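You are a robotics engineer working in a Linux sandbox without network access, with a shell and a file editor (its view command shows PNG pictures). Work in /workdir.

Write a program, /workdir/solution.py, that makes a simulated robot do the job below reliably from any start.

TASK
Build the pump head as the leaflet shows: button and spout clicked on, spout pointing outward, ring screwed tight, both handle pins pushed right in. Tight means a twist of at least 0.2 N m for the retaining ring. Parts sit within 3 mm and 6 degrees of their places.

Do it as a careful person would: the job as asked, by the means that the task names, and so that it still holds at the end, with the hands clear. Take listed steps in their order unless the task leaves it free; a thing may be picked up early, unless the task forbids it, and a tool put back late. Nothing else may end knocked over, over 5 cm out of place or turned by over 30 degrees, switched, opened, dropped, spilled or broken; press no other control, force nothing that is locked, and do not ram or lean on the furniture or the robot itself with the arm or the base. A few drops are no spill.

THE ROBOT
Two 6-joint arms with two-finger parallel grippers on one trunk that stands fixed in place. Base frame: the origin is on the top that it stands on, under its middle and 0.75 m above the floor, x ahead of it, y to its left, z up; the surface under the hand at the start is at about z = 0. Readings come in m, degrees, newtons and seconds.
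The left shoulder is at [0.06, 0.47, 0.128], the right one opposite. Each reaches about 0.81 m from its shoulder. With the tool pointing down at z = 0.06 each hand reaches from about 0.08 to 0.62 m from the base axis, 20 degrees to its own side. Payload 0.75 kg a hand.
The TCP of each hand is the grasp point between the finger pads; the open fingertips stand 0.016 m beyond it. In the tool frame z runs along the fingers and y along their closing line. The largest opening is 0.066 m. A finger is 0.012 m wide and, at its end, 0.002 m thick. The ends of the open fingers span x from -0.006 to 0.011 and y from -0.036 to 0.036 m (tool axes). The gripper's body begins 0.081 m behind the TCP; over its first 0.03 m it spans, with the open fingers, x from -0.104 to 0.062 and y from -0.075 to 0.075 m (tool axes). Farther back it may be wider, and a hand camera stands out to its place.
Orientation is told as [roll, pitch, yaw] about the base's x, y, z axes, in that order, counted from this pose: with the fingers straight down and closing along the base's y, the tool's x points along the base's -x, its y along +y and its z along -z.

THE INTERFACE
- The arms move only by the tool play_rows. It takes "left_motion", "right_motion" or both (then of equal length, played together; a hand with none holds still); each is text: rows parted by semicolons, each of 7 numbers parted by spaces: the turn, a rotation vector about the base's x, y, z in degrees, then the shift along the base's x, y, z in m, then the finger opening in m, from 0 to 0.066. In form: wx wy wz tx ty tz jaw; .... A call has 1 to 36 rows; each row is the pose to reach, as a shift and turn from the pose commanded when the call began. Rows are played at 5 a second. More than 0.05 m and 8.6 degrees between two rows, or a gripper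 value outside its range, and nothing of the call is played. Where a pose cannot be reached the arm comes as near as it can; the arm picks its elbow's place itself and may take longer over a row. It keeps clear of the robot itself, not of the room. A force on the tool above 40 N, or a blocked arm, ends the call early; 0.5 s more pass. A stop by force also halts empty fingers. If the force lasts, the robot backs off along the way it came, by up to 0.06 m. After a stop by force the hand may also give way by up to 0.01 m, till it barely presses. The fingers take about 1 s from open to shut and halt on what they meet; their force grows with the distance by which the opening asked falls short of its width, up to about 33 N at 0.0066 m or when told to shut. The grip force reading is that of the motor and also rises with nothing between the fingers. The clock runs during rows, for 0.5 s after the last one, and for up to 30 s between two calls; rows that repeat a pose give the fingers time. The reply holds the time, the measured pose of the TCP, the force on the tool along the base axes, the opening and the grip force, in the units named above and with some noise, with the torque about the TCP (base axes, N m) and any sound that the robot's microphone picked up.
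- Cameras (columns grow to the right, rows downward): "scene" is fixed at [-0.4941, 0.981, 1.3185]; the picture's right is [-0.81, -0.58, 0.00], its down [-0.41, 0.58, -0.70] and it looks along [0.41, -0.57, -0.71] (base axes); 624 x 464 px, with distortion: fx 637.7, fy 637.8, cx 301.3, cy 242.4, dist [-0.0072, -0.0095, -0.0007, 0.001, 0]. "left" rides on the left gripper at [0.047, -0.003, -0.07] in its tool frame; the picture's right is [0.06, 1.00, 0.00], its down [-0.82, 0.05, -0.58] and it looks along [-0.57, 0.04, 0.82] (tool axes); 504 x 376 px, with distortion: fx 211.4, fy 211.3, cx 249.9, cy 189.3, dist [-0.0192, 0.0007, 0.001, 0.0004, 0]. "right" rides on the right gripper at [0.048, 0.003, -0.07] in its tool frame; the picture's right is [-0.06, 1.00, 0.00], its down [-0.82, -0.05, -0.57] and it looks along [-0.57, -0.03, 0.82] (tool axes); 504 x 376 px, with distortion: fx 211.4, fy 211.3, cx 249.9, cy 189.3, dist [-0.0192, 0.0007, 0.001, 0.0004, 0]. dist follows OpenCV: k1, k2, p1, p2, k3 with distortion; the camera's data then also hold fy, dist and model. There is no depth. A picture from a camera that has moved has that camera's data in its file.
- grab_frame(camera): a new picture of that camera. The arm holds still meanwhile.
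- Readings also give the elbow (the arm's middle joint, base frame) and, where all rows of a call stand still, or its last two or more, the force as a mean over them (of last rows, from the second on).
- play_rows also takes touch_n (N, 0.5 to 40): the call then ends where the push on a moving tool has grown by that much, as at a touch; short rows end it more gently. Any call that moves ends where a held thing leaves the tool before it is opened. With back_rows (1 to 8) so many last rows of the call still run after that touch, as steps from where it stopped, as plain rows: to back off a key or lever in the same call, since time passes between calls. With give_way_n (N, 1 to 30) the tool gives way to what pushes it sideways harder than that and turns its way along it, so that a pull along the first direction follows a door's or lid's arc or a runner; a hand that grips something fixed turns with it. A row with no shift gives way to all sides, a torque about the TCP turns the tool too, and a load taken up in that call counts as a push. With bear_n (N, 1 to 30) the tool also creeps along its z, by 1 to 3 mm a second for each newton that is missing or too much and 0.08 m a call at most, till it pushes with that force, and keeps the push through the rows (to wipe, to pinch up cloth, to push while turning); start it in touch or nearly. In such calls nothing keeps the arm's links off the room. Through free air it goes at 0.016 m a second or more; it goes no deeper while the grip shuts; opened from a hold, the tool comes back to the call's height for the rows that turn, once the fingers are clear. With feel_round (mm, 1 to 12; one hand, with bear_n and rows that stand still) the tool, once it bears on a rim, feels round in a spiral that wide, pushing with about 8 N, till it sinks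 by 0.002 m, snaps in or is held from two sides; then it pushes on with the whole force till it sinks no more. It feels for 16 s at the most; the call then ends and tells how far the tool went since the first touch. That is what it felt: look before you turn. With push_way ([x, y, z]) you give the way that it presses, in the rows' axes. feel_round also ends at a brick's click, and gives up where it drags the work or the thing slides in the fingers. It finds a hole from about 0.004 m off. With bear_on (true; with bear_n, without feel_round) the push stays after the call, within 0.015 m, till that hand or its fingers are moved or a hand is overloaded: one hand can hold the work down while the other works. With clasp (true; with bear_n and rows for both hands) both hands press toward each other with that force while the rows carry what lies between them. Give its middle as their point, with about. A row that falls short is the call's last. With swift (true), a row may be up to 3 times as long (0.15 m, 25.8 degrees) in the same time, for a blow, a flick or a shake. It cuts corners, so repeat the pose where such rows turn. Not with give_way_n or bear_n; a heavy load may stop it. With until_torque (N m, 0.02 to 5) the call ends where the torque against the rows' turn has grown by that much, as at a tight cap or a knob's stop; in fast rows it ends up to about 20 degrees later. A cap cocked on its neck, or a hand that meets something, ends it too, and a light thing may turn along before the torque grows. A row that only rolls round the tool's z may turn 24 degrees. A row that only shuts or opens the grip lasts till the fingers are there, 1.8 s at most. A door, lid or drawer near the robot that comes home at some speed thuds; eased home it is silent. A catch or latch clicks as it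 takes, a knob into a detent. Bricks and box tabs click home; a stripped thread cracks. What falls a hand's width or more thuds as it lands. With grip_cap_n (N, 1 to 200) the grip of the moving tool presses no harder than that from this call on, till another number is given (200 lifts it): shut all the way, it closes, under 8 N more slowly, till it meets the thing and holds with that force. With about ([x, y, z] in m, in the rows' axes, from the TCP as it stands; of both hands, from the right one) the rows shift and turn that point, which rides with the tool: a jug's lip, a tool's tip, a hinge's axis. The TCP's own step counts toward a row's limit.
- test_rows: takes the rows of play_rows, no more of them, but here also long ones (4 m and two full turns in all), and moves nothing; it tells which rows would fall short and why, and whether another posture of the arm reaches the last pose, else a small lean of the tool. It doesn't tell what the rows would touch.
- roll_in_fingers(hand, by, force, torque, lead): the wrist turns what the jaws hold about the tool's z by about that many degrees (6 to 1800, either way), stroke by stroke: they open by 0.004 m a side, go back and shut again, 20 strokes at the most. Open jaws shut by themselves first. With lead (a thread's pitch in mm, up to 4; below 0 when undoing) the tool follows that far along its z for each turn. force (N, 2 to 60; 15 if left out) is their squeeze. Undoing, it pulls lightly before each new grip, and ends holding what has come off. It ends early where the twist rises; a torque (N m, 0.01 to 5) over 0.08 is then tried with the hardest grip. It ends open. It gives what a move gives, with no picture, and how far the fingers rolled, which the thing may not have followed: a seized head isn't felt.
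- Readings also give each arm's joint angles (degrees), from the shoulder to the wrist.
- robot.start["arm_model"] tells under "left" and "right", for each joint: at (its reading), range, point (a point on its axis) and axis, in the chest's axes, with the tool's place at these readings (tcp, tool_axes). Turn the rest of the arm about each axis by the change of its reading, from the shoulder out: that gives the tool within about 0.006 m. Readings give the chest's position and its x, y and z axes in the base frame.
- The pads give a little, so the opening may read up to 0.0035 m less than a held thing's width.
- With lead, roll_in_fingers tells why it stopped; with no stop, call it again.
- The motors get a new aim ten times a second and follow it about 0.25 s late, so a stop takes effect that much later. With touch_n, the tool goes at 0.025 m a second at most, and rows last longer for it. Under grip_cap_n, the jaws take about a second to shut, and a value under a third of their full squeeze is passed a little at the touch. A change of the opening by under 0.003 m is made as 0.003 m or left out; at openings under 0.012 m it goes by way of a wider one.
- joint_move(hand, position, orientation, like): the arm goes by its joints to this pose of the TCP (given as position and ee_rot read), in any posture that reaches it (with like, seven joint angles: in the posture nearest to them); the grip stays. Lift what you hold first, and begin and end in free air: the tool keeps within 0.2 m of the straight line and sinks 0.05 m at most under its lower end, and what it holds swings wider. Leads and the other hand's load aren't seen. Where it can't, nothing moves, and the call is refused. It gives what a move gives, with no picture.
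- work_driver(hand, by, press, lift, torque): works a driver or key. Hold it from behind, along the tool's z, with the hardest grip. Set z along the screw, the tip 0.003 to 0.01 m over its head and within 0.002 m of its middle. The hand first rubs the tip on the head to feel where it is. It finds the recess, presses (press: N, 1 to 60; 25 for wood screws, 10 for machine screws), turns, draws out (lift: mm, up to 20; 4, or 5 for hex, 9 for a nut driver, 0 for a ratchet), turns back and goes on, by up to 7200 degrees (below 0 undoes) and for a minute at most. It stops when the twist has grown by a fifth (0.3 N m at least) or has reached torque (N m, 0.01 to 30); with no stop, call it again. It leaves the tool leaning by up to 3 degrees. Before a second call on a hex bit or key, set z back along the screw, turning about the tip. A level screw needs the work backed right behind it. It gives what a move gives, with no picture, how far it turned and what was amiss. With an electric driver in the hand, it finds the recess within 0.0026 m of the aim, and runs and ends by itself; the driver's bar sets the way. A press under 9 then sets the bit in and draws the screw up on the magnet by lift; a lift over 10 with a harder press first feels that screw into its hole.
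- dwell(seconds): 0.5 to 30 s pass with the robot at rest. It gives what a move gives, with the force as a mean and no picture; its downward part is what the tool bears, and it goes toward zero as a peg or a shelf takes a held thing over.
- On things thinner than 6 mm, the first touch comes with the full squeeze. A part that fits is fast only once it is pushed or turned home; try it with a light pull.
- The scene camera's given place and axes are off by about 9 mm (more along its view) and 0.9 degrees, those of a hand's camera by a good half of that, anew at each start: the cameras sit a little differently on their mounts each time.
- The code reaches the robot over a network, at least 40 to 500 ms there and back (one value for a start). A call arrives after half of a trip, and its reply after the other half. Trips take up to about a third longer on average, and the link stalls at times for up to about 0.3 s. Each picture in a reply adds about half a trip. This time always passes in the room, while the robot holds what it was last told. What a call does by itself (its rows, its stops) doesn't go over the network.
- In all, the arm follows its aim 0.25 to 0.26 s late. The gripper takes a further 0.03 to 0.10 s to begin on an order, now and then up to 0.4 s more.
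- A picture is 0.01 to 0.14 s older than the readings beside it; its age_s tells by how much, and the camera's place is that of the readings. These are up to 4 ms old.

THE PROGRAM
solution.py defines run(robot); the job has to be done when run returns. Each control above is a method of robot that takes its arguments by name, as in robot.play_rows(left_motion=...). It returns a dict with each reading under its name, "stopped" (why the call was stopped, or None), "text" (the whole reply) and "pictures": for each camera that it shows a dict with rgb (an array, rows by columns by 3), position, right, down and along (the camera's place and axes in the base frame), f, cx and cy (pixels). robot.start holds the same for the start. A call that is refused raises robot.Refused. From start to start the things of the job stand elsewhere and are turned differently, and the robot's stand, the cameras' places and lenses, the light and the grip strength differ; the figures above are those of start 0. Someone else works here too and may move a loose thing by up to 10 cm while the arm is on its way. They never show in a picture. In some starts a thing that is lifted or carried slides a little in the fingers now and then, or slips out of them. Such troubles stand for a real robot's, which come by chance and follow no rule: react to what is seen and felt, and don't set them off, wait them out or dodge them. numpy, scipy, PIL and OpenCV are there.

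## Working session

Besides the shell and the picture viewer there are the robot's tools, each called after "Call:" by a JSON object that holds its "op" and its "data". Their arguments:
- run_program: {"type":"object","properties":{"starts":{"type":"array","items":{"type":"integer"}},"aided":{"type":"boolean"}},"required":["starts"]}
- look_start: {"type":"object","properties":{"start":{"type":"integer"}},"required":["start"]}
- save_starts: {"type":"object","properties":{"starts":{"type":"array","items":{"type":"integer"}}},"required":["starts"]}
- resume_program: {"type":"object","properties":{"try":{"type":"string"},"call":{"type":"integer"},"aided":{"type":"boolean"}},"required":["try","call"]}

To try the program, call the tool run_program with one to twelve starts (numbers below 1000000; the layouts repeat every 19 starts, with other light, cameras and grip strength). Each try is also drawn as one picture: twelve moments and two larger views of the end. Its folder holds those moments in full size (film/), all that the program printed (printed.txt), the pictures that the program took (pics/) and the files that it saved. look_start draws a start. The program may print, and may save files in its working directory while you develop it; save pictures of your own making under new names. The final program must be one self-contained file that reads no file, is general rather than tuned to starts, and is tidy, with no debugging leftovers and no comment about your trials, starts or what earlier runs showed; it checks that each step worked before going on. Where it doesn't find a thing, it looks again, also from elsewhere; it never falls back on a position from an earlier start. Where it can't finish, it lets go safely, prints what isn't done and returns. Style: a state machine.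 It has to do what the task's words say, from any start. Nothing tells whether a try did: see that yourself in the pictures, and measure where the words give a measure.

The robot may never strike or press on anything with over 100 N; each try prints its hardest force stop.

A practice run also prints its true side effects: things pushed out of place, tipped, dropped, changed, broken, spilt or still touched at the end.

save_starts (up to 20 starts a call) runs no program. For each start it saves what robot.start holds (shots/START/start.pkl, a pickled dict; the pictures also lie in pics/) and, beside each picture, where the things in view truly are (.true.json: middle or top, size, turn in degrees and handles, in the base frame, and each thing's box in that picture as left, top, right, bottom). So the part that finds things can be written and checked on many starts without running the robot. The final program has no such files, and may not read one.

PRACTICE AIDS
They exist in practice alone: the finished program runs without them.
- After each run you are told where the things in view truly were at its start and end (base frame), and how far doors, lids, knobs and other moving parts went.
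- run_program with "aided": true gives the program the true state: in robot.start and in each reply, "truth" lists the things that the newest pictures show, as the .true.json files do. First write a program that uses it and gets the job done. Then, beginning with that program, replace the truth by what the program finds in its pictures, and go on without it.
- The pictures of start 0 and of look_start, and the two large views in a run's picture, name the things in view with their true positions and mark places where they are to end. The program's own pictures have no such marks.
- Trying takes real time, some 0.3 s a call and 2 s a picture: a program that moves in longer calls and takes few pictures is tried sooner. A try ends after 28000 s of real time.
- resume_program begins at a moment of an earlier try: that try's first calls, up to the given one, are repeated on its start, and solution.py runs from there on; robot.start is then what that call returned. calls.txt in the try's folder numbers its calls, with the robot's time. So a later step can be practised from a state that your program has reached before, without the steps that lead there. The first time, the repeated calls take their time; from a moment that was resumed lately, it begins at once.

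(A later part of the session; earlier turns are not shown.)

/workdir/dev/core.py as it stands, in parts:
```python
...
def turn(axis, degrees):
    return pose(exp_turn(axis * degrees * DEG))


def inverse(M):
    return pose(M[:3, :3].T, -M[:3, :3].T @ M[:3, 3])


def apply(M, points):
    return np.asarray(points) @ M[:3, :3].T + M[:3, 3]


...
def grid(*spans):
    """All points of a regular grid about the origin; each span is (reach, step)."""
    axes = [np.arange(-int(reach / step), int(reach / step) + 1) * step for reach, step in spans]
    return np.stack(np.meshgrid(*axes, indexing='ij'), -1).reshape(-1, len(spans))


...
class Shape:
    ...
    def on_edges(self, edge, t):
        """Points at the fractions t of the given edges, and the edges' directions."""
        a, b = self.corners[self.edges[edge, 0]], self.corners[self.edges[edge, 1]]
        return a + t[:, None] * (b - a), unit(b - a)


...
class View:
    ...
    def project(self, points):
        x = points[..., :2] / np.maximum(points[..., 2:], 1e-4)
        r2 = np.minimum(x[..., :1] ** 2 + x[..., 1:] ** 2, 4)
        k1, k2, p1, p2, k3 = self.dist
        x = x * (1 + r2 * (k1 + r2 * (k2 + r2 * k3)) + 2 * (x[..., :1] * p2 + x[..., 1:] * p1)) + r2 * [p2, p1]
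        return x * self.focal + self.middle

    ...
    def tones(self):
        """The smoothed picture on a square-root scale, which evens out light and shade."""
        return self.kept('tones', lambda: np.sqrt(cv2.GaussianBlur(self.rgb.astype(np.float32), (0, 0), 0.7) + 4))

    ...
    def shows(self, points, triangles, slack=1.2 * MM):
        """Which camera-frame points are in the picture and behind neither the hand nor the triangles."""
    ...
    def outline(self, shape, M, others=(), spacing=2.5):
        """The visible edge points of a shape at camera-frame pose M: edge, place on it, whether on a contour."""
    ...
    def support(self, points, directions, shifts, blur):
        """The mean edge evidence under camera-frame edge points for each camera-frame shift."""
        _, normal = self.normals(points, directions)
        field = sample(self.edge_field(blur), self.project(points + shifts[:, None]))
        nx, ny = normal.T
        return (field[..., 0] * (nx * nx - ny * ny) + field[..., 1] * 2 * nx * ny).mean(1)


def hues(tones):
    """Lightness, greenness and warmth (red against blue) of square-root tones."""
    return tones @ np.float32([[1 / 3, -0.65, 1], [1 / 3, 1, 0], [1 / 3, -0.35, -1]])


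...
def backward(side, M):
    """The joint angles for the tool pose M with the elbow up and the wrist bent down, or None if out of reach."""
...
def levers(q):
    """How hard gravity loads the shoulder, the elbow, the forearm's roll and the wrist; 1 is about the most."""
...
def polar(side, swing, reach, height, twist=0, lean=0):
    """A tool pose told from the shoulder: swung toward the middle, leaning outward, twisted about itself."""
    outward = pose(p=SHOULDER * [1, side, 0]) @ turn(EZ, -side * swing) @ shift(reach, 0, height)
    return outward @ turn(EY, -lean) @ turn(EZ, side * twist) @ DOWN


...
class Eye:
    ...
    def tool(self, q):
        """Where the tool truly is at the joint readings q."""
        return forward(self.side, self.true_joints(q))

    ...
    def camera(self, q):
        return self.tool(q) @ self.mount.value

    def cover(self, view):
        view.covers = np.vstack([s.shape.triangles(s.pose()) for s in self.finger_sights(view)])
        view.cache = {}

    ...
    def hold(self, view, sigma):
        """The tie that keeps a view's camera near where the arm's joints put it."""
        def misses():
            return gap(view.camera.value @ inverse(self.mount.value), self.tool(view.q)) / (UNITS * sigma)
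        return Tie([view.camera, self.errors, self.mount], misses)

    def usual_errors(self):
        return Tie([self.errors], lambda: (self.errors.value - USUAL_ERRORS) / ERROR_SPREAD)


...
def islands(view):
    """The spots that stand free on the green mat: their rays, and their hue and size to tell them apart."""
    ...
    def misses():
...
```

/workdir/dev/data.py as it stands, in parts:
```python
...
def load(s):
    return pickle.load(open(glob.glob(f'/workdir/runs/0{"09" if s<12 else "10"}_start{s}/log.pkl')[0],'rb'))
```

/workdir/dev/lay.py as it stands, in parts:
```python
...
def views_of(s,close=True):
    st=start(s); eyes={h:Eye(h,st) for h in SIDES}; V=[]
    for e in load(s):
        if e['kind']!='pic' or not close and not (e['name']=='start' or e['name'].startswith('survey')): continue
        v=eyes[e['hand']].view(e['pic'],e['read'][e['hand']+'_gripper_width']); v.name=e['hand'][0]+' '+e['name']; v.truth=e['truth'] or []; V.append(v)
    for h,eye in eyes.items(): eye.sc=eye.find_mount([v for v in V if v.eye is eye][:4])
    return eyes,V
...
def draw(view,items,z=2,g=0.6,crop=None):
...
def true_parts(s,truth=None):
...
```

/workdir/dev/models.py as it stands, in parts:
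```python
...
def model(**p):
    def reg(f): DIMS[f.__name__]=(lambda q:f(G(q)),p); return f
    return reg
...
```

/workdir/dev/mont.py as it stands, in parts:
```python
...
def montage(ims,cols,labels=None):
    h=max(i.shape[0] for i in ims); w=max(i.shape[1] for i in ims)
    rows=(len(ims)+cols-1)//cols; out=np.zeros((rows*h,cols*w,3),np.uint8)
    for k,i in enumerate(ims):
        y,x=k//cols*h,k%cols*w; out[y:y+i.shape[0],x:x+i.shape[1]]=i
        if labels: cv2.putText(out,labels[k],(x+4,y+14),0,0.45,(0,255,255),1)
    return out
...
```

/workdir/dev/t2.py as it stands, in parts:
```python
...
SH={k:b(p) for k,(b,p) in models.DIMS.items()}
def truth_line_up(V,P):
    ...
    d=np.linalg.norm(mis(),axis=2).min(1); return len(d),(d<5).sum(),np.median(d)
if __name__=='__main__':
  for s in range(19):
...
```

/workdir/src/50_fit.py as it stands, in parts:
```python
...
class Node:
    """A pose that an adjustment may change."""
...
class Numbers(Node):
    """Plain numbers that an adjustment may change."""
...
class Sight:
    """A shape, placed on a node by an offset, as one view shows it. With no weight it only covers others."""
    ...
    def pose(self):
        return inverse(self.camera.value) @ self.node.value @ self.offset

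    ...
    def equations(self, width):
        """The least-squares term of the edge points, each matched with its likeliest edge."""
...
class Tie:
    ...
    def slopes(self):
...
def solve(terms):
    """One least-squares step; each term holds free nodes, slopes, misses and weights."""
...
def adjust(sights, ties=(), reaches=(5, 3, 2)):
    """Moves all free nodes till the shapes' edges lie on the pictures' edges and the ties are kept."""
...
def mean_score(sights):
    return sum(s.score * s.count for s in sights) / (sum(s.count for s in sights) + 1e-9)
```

View /workdir/v/a.png

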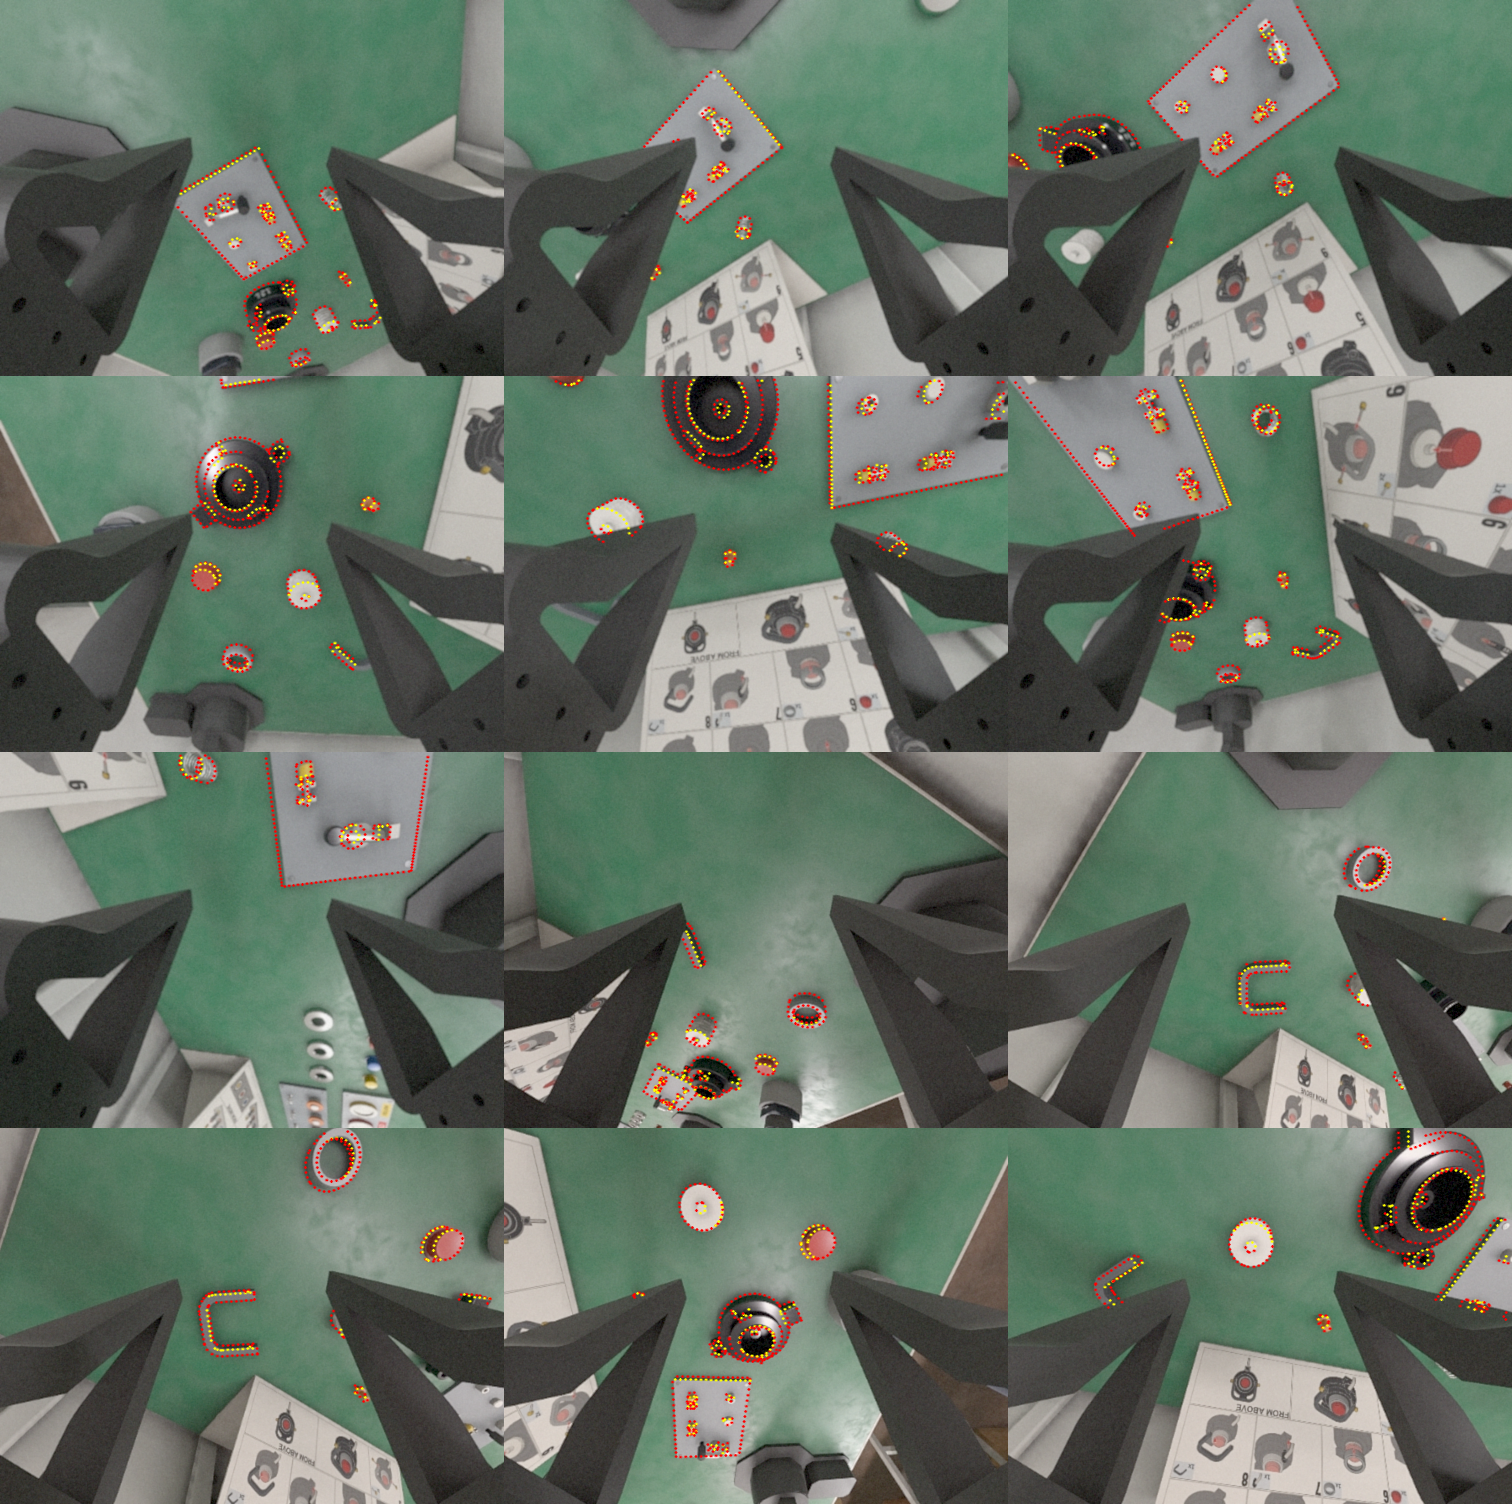

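```bash
cd /workdir/dev && cat > dims.py <<'E'
"Bundle adjustment of the recorded layouts against the truth; fits the dimensions of the parts."
from t2 import *; import os,copy
def kind(k): return k.rstrip('01')
def params():
    P={k:dict(p) for k,(b,p) in models.DIMS.items()}
    if os.path.exists('dims.pkl'):
        for k,p in pickle.load(open('dims.pkl','rb')).items(): P[k].update({a:b for a,b in p.items() if a in P[k]})
    return P
def shapes(P): return {k:models.DIMS[k][0](P[k]) for k in P}
def setup(s):
    eyes,V=views_of(s); P,T=true_parts(s); f=f'ba/{s}.pkl'
    if os.path.exists(f):
        st=pickle.load(open(f,'rb'))
        for h,e in eyes.items(): e.errors.value,e.mount.value=st[h]
        for v,C in zip(V,st['cams']): v.camera.value=C; v.eye.cover(v)
        nodes={k:Node(M) for k,M in {**P,**st['parts']}.items()}
    else: truth_line_up(V,P); nodes={k:Node(M) for k,M in P.items()}
    return eyes,V,P,T,nodes
def save(s,eyes,V,nodes):
    os.makedirs('ba',exist_ok=True)
    pickle.dump({**{h:(e.errors.value,e.mount.value) for h,e in eyes.items()},'cams':[v.camera.value for v in V],'parts':{k:n.value for k,n in nodes.items()}},open(f'ba/{s}.pkl','wb'))
def problem(s,eyes,V,P,nodes,SH,sigma=(1,1,1,0.2,0.2,0.2)):
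    sights=[]
    for v in V:
        for k,n in nodes.items():
            if s==0 and k=='spout' and V.index(v)>=16: continue
            c=apply(inverse(v.camera.value)@n.value,SH[kind(k)].centre); uv=v.project(c); m=SH[kind(k)].radius/max(c[2],0.02)*211
            if c[2]>0.02 and np.linalg.norm(c)<0.45 and (uv>-m).all() and (uv<v.size+m).all():
                sights.append(Sight(v,SH[kind(k)],n)); sights[-1].kind=kind(k)
    ties=[v.eye.hold(v,sigma) for v in V]+[e.usual_errors() for e in eyes.values()]
    for e in eyes.values(): ties.append(tie(e.mount,e.mount.value.copy(),[0.3,0.3,0.5,0.25,0.25,0.25]))
    for k,n in nodes.items():
        if k=='spout': ties.append(tie(n,n.value.copy(),[3,3,3,10,10,10]))
        else: ties.append(tie(n,P[k],[0.5,0.5,0.5,2,2,2] if 'pin' in k else [2,2,0.1,0.1,0.1,1] if k=='tray' else [0.4,0.4,0.1 if k!='spring' else 0.3,0.1,0.1,0.5]))
    return sights,ties
def work(a):
    s,PR,free,reaches=a; SH=shapes(PR); eyes,V,P,T,nodes=setup(s)
    sights,ties=problem(s,eyes,V,P,nodes,SH); adjust(sights,ties,reaches); save(s,eyes,V,nodes)
    dV={}
    for i,(k,p) in enumerate(free): dV.setdefault(k,[]).append((i,(models.DIMS[k][0]({**PR[k],p:PR[k][p]+0.01}).corners-SH[k].corners)/0.01))
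    terms=[]; D=Numbers(np.zeros(len(free)))
    for o in sights:
        if not o.count: continue
        ns,J,r,w=o.equations(0.8); X=np.zeros((len(r),len(free))); G=J[:,:3]@o.node.value[:3,:3]; E=o.shape.edges[o.edge]
        for i,d in dV.get(o.kind,[]): X[:,i]=np.sum(G*(d[E[:,0]]*(1-o.t[:,None])+d[E[:,1]]*o.t[:,None]),1)
        terms.append((ns+[D],np.hstack([J,X]),r,w))
    terms+=[(t.nodes,t.slopes(),t.misses(),1) for t in ties]
    solve(terms+[([D],np.eye(len(free)),np.zeros(len(free)),0.01)])
    H=np.linalg.inv(D.spread)
    res=np.array([gap(v.camera.value@inverse(v.eye.mount.value),v.eye.tool(v.q))/UNITS for v in V])
    sc={k:round(mean_score([o for o in sights if o.kind==k]),2) for k in SH}
    return H,H@D.value,res,sc,[e.errors.value/DEG for e in eyes.values()]
if __name__=='__main__':
    from multiprocessing import Pool
    fixed={'housing':'R0 H2 Zf','valve':'H','spring':'H t','bellows':'Hs','button':'H','ring':'H','handle':'','pin':'','spout':'' if 'spout' in sys.argv else '*','tray':'H'}
    for it,reaches in enumerate(eval(sys.argv[1])):
        PR=params(); free=[(k,p) for k in PR for p in PR[k] if p not in fixed[k].split() and fixed[k]!='*']
        t=time.time()
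        with Pool(2) as pool: R=pool.map(work,[(s,PR,free,reaches) for s in range(19)],1)
        H=sum(r[0] for r in R)+np.eye(len(free))*0.3; d=np.linalg.solve(H,sum(r[1] for r in R)); sd=np.sqrt(np.diag(np.linalg.inv(H)))
        for (k,p),x in zip(free,d): PR[k][p]+=np.clip(1.3*x,-2,2)
        pickle.dump(PR,open('dims.pkl','wb')); res=np.vstack([r[2] for r in R])
        print(it,round(time.time()-t),'res',res.std(0),{k:round(float(np.mean([r[3][k] for r in R if r[3][k]] or [0])),2) for k in PR},flush=True)
    for k in PR: print(k,', '.join(f'{p}={PR[k][p]:.2f}({x:+.2f})' for (kk,p),x in zip(free,d) if kk==k))
    E=np.vstack([r[4] for r in R]); print('errors',E.mean(0),E.std(0))
E
export OMP_NUM_THREADS=1 OPENBLAS_NUM_THREADS=1; python3 dims.py "[(6,4,3),(4,2),(3,2)]"
```

```text
0 31 res [0.52 0.62 0.48 0.09 0.07 0.08] {'housing': 0.38, 'valve': 0.49, 'spring': 0.5, 'bellows': 0.59, 'button': 0.62, 'ring': 0.65, 'handle': 0.48, 'pin': 0.38, 'spout': 0.0, 'tray': 0.49}
1 21 res [0.53 0.65 0.46 0.09 0.07 0.07] {'housing': 0.41, 'valve': 0.54, 'spring': 0.54, 'bellows': 0.64, 'button': 0.65, 'ring': 0.72, 'handle': 0.55, 'pin': 0.45, 'spout': 0.0, 'tray': 0.52}
2 21 res [0.53 0.65 0.46 0.09 0.07 0.07] {'housing': 0.42, 'valve': 0.55, 'spring': 0.55, 'bellows': 0.66, 'button': 0.66, 'ring': 0.72, 'handle': 0.57, 'pin': 0.49, 'spout': 0.0, 'tray': 0.52}
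housing H0=26.07(-0.15), c0=0.67(-0.20), R1=40.16(+0.05), H1=45.49(-0.07), c1=1.81(-0.26), R2=26.71(+0.06), Rb=24.62(-0.06), Rs=7.45(-0.07), Zs=18.93(-0.04), Rh=3.66(-0.08), xt=-74.44(+0.07), yt=15.12(+0.02), zt0=8.91(+0.02), zt1=25.64(-0.00), xb=64.32(-0.00), Rk=11.60(+0.04), zk=30.11(-0.06), Rkh=5.16(-0.10), xk=74.84(-0.02), yk=9.92(-0.01), zk0=10.36(-0.09), zk1=18.19(-0.48), yf=41.05(+0.02), xf=9.12(+0.03), zf=44.04(+0.04), xs0=10.17(-0.02), xs1=14.67(+0.03), ys=51.64(-0.05), zs=35.25(+0.08), zp=34.73(+0.10), Rp=2.53(+0.00)
valve Rs=2.51(-0.02), Zs=13.01(+0.25), Rf=8.24(+0.03), Zf=14.46(+0.03), Rb=4.87(-0.02)
spring R=11.51(-0.03), Ri=10.10(-0.02)
bellows R=23.92(+0.01), H=37.88(-0.23), Rs=5.58(-0.01)
button Rf=23.91(+0.01), Zf=0.58(-0.42), R0=20.98(+0.00), R1=19.61(-0.04)
ring R=29.87(-0.01), c=0.58(-0.04), Ri=21.02(-0.02), Zl=17.27(+0.08), Rt=28.06(+0.21)
handle yo=54.04(+0.02), yi=41.44(-0.01), xe=9.74(-0.04), xo=-76.10(-0.08), H=14.23(-0.02), r=24.21(+0.28), zh=7.82(+0.04), Rh=2.59(-0.00), xh=0.16(-0.03)
pin Rs=1.90(-0.06), Rt=1.57(-0.05), Zt=1.92(+0.37), Zs=23.11(+0.01), Rh=6.26(-0.02), H=32.94(-0.20)
spout 
tray X=69.81(+0.01), Y=109.92(+0.02), xa=-35.15(-0.02), yv=-75.14(-0.07), Rv=6.89(-0.01), Hv=18.83(+0.21), Rvh=3.01(-0.08), ysp=-9.89(-0.00), Rsp=8.80(-0.02), Hsp=16.85(+0.06), xc=-9.68(-0.18), yc=64.98(+0.01), Rc=11.10(+0.03), Hc=19.89(-0.01), Rch=5.46(-0.01), xr=-35.44(-0.15), yr=64.81(-0.03), wr=4.65(+0.05), lr=6.10(+0.02), Hr=28.36(+0.15), xp=35.50(+0.17), y1=-63.85(+0.04), dy=75.13(+0.09), ya=-3.79(-0.21), yb=11.94(+0.25), wa=2.25(-0.05), gi=2.35(-0.17), go=7.93(-0.03), Hp=18.82(-0.18)
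errors [-0.   -0.11  0.09  0.01 -0.3  -0.56  0.01  0.06 -0.03 -0.02] [0.85 0.91 0.86 2.16 1.39 2.03 0.55 0.5  0.2  0.21]
```

```bash
cd /workdir/dev && cat > cu.py <<'E'
"Closest views of a part, plain and with the model."
from dims import *
def closest(kinds,n=4,layouts=range(19)):
    PR=params(); SH=shapes(PR); out={k:[] for k in kinds}
    for s in layouts:
        eyes,V,P,T,nodes=setup(s)
        for k,nd in nodes.items():
            if kind(k) not in kinds: continue
            best=None
            for v in V:
                M=inverse(v.camera.value)@nd.value; sh=SH[kind(k)]; c=apply(M,sh.centre)
                if c[2]>0.03 and v.shows(apply(M,sh.dots[::8]),[]).mean()>0.85 and (best is None or np.linalg.norm(c)<best[0]): best=(np.linalg.norm(c),v,c)
            if best:
                d,v,c=best; z=min(8,150/(sh.radius/c[2]*211)); P0=apply(nd.value,sh.centre); it=[(SH[kind(a)],b.value) for a,b in nodes.items()]
                out[kind(k)].append((d,s,draw(v,[],z,crop=(P0,300)),draw(v,it,z,crop=(P0,300))))
    return {k:sorted(o,key=lambda x:x[0])[:n] for k,o in out.items()}
if __name__=='__main__':
    n=int(sys.argv[1]); R=closest(sys.argv[2:],n); ims=[];lab=[]
    for k,o in R.items():
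        for d,s,a,b in o: ims+=[a,b]; lab+=[f'{k} L{s} {d*1000:.0f}','']
    cv2.imwrite('/workdir/v/a.png',montage(ims,6,lab))
E
python3 cu.py 3 valve spring bellows button ring pin
```

```text
(no output)
```

View /workdir/v/a.png

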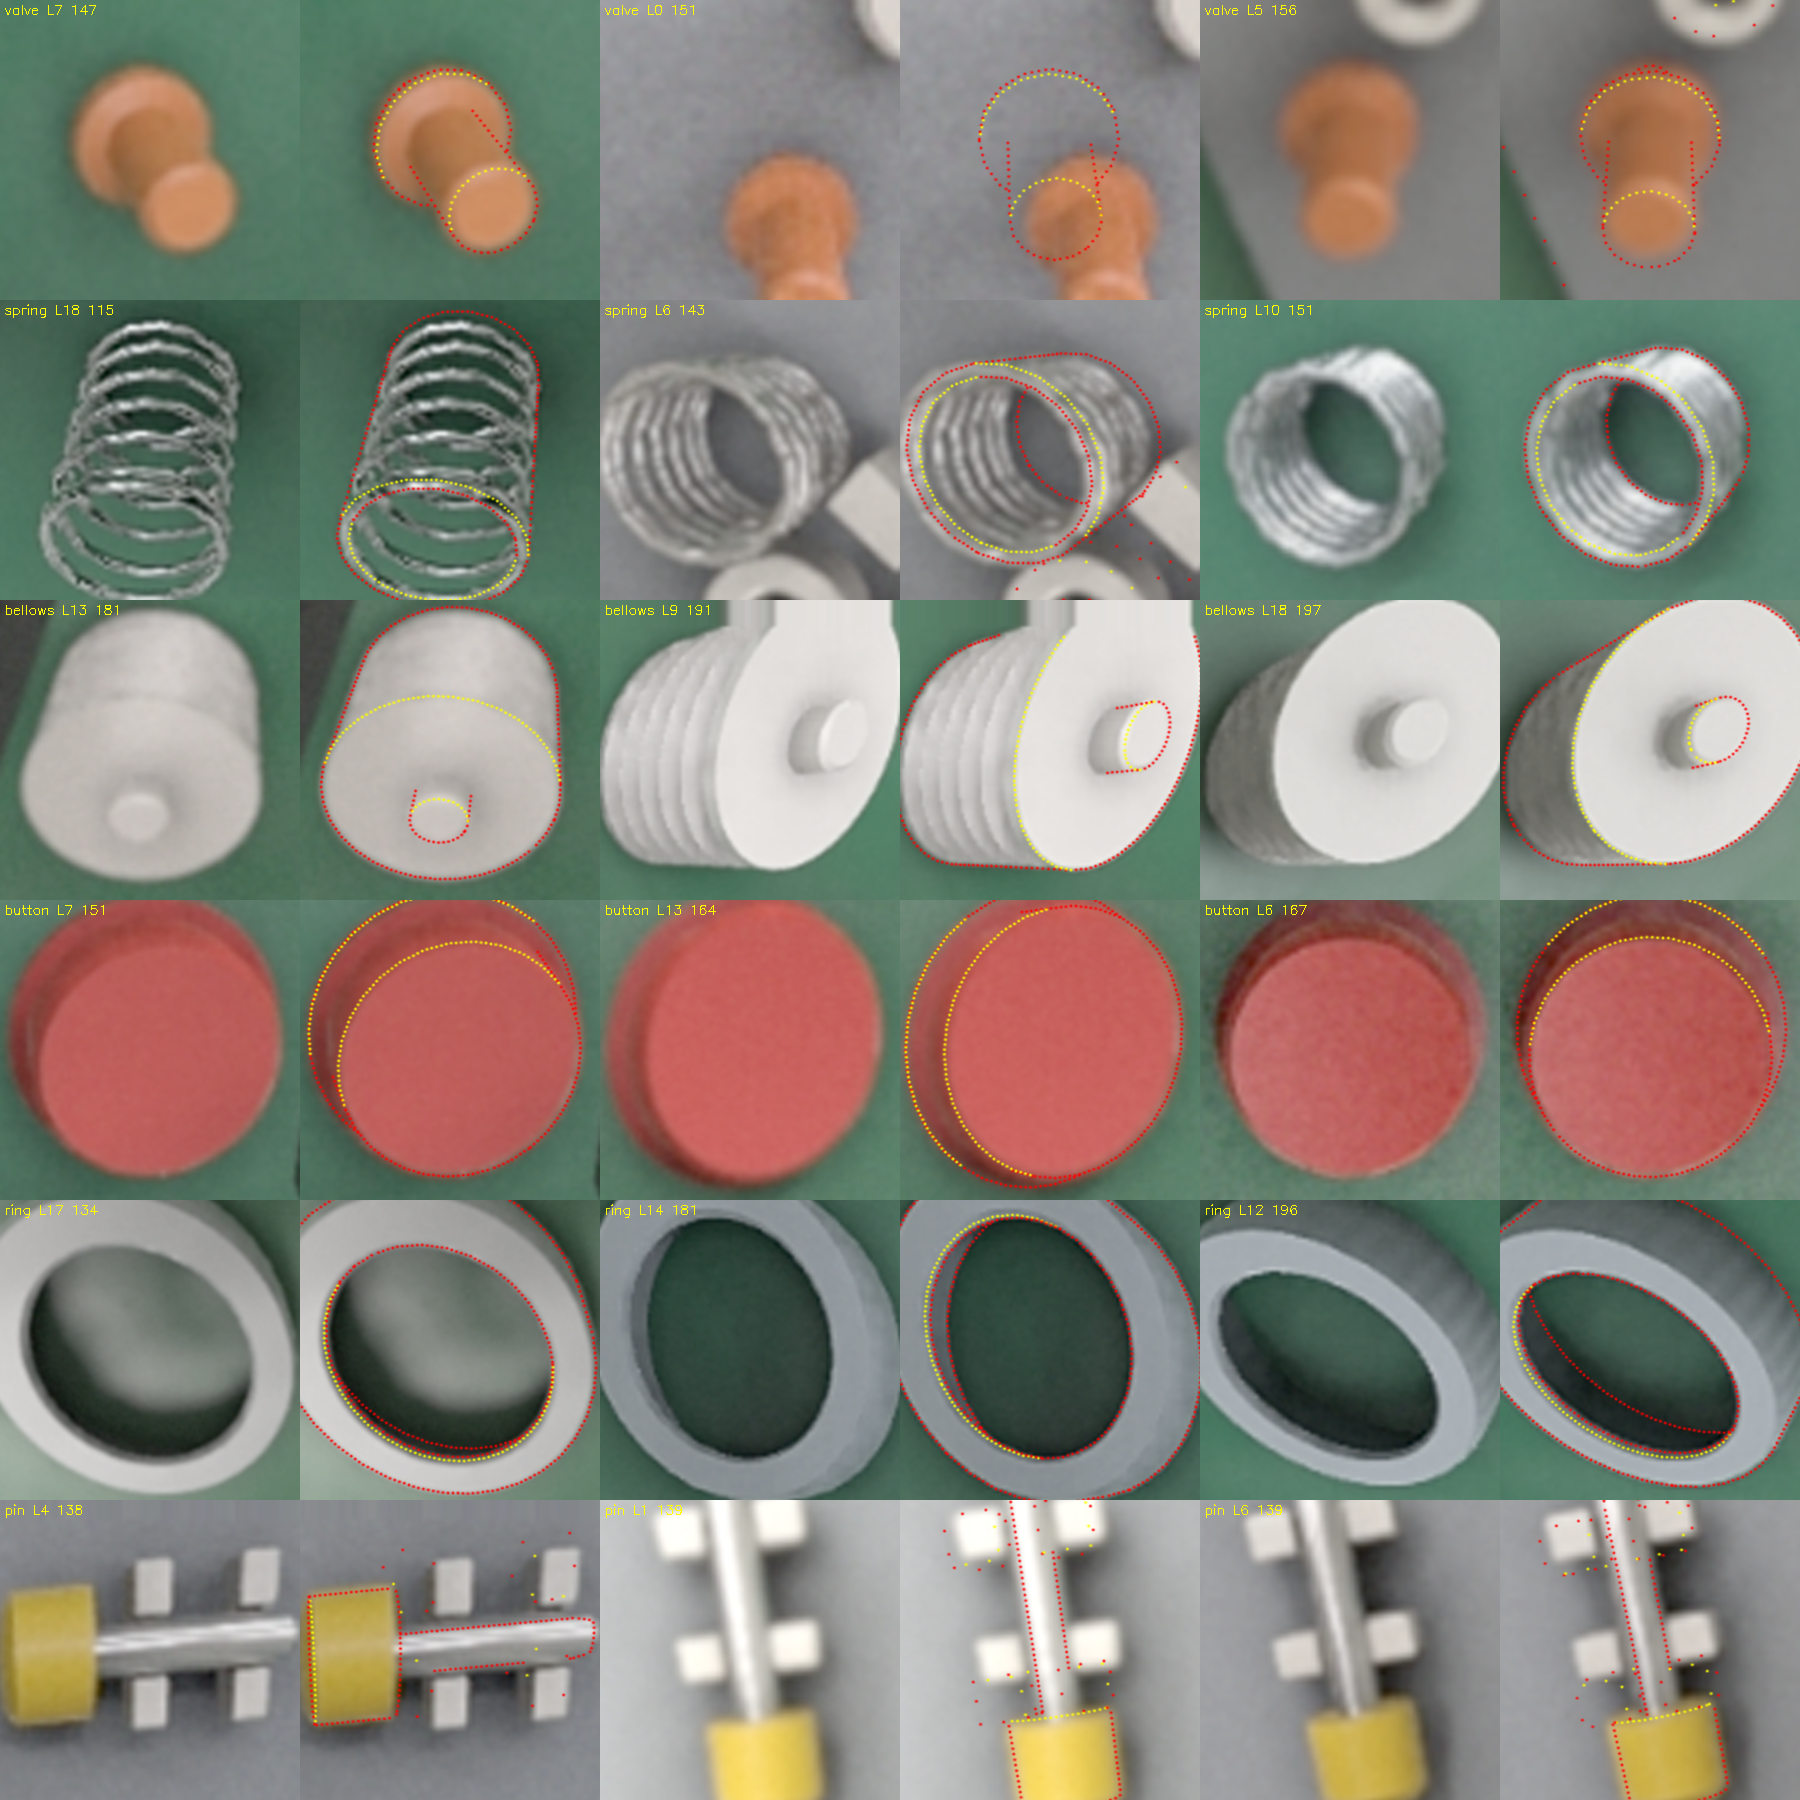

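```bash
cd /workdir/dev && cat > t3.py <<'E'
from dims import *
for r in (200,300,400,500,550):
    q=backward(1,polar(1,60,r,140)); print(r,q/DEG,levers(q))
PR=params(); SH=shapes(PR); sh=SH['spout']; ims=[];lab=[]
for s in range(19):
    eyes,V,P,T,nodes=setup(s); t=T['pouring spout'][0]; c=np.array(t['centre'])
    VV=[v for v in (V[:16] if s==0 else V) if v.shows(apply(inverse(v.camera.value),c[None]),[])[0]]
    VV=sorted(VV,key=lambda v:np.linalg.norm(v.camera.value[:3,3]-c))[:6]
    nodes.pop('spout',None); res=[]
    cands=[turn(EZ,a)@turn(EX,b)@turn(EY,p) for a in range(0,360,12) for b in ((0,) if t['tilt']<20 else (-105,-90,-75,75,90,105)) for p in (0,)]
    for R in cands:
        M=pose(p=c)@R@pose(p=-sh.centre); sc=0; shf=grid((4,2),(4,2),(4,2))*MM
        for v in VV[:4]:
            C=inverse(v.camera.value); e,tt,ct=v.outline(sh,C@M,spacing=3); Pp,D=sh.on_edges(e,tt)
            if len(e): sc=sc+v.support(apply(C@M,Pp),D@(C@M)[:3,:3].T,shf@C[:3,:3].T,1.5)
        res.append((np.max(sc),pose(p=shf[np.argmax(sc)])@M))
    out=[]
    for sc,M in sorted(res,key=lambda x:-x[0])[:8]:
        n=Node(M); 
        for v in VV: v.camera.free=False
        ss=[Sight(v,sh,n) for v in VV]; adjust(ss,[tie(n,M,[5,5,5,15,15,15])],(5,3,2)); out.append((mean_score(ss),n.value))
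    sc,M=max(out,key=lambda x:x[0]); print(s,round(sc,2),(apply(M,sh.centre)-c)/MM,t['yaw'],t['tilt'],'x',M[:3,0],'z',M[:3,2])
    for v in VV: v.camera.free=True
    nodes['spout']=Node(M); save(s,eyes,V,nodes)
    v=VV[0]; z=120/(sh.radius/apply(inverse(v.camera.value),c)[2]*211); ims.append(draw(v,[(sh,M)],z,crop=(c,300))); lab.append(str(s))
cv2.imwrite('/workdir/v/a.png',montage(ims,5,lab))
E
export OMP_NUM_THREADS=1 OPENBLAS_NUM_THREADS=1; python3 t3.py
```

```text
200 [ 60.   -28.12 133.78  -0.    74.33  -0.  ] [0.   0.17 0.77 0.   0.   0.  ]
300 [ 60.    -8.41 116.64  -0.    71.77  -0.  ] [ 0.    0.37  0.76  0.   -0.    0.  ]
400 [60.    9.7  94.58 -0.   75.72 -0.  ] [ 0.    0.56  0.78  0.   -0.    0.  ]
500 [60.   29.75 63.92 -0.   86.33 -0.  ] [ 0.    0.75  0.8   0.   -0.    0.  ]
550 [60.   44.42 38.09 -0.   97.49 -0.  ] [0.   0.85 0.79 0.   0.   0.  ]
0 0.24 [ 2.03 -0.75 -3.34] 70.0 90 x [-0.15 -0.99  0.09] z [-0.93  0.17  0.33]
1 0.39 [-0.74  0.51  0.06] -24.0 90 x [ 0.91 -0.4  -0.06] z [-0.39 -0.92  0.06]
2 0.55 [ 1.38  0.46 -2.85] -5.0 90 x [ 0.99 -0.1  -0.1 ] z [-0.09 -0.99  0.04]
3 0.39 [-2.09  0.57  0.85] -101.0 4 x [-0.99  0.16  0.02] z [ 0.01 -0.05  1.  ]
4 0.45 [1.58 0.83 0.15] 3.0 90 x [ 1.    0.06 -0.06] z [ 0.06 -1.   -0.02]
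5 0.38 [ 0.51  0.11 -3.28] 41.0 80 x [ 0.23 -0.97  0.05] z [-0.95 -0.22  0.24]
6 0.38 [ 0.87 -2.36  0.84] 119.0 88 x [-0.38  0.91 -0.14] z [0.91 0.4  0.11]
7 0.48 [0.5  0.07 0.12] 39.0 81 x [ 0.09 -0.99  0.09] z [-0.97 -0.07  0.22]
8 0.34 [ 0.8  -0.16 -2.66] 151.0 90 x [-0.88  0.47  0.  ] z [0.47 0.88 0.09]
9 0.47 [-2.25 -0.72 -2.2 ] -91.0 90 x [-0.03 -1.   -0.07] z [-0.99  0.02  0.15]
10 0.4 [ 0.32 -0.13  0.85] -90.0 1 x [-1.   -0.01  0.05] z [ 0.05 -0.03  1.  ]
11 0.4 [-0.14 -0.03  1.05] -130.0 90 x [-0.64 -0.76 -0.05] z [-0.76  0.64  0.1 ]
12 0.48 [-0.14  0.16  0.5 ] -72.0 90 x [ 0.31 -0.95 -0.03] z [-0.95 -0.3  -0.09]
13 0.41 [ 0.85  0.13 -1.2 ] -34.0 90 x [ 0.83 -0.55 -0.05] z [-0.56 -0.83 -0.09]
14 0.4 [-0.17 -1.08 -2.27] -158.0 90 x [-0.92 -0.4   0.03] z [-0.4   0.91 -0.11]
15 0.41 [-1.41 -0.3  -1.58] -104.0 92 x [ 0.11 -0.99 -0.06] z [-0.99 -0.11  0.01]
16 0.5 [-1.41 -0.4   0.1 ] -68.0 90 x [ 0.37 -0.93 -0.  ] z [-0.93 -0.37  0.08]
17 0.44 [ 0.09  0.17 -0.89] -32.0 90 x [ 0.85 -0.53 -0.05] z [-0.53 -0.84 -0.09]
18 0.49 [-2.09 -0.41  0.65] -90.0 1 x [-1.   -0.02  0.02] z [0.02 0.01 1.  ]
```

View /workdir/v/a.png

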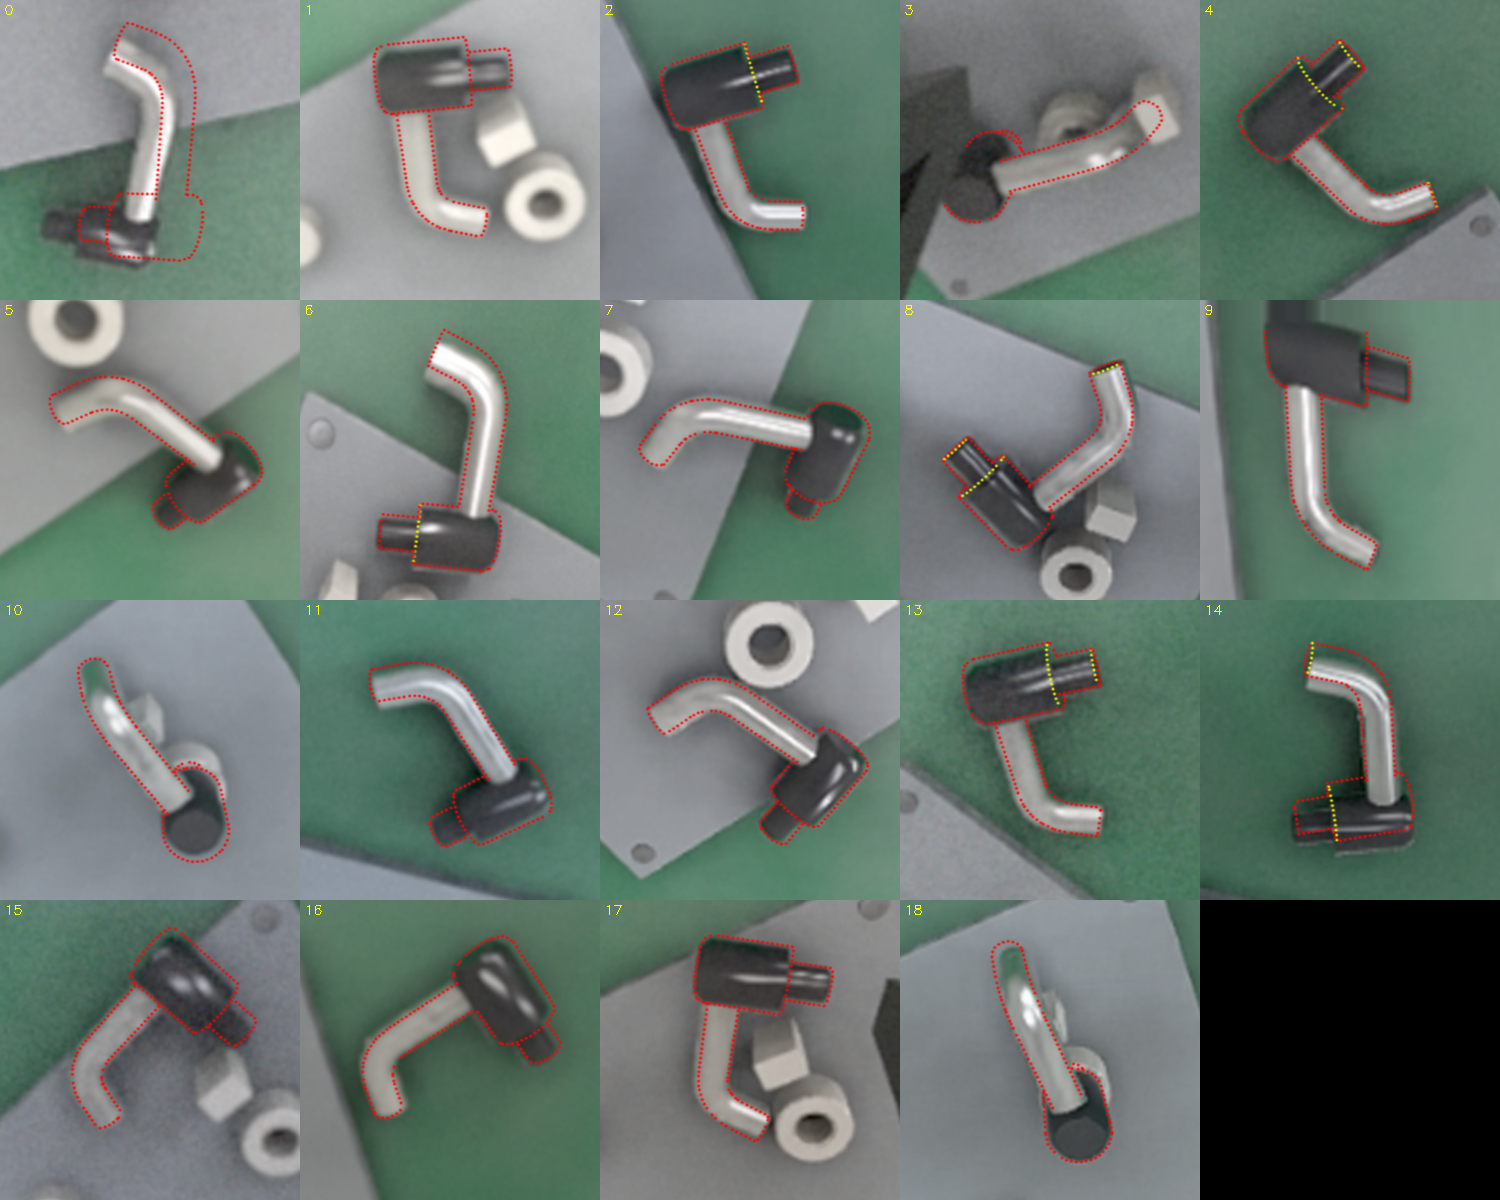

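```bash
cd /workdir/dev && cat > t4.py <<'E'
from dims import *
s=int(sys.argv[1]); SH=shapes(params()); eyes,V,P,T,nodes=setup(s); ims=[]
for v in V[2:8]:
    ims.append(draw(v,[(SH[kind(k)],n.value) for k,n in nodes.items()],1))
    if len(ims)==3: 
        for u in V[2:5]: ims.append(cv2.cvtColor(((hues(u.tones())[...,1]<0.65)*127+u.free()*128).astype(np.uint8),cv2.COLOR_GRAY2BGR))
print([len(islands(v)) for v in V]); print([e.sc for e in eyes.values()],[gap(e.mount.value,e.given_mount)/UNITS for e in eyes.values()])
cv2.imwrite('/workdir/v/a.png',montage(ims,3))
E
python3 t4.py 0
```

```text
[0, 0, 1, 1, 0, 2, 1, 4, 3, 4, 2, 2, 3, 1, 1, 1, 0, 0, 0, 1, 0, 0, 1, 0, 0, 0, 0, 0, 0, 0, 1, 2, 1]
[np.float64(0.749351289081891), np.float64(0.7089984450982176)] [array([-3.6 , -3.36,  0.26,  0.21, -0.24,  0.65]), array([-10.85,   1.19,   2.66,  -0.37,   0.01,   0.28])]
```

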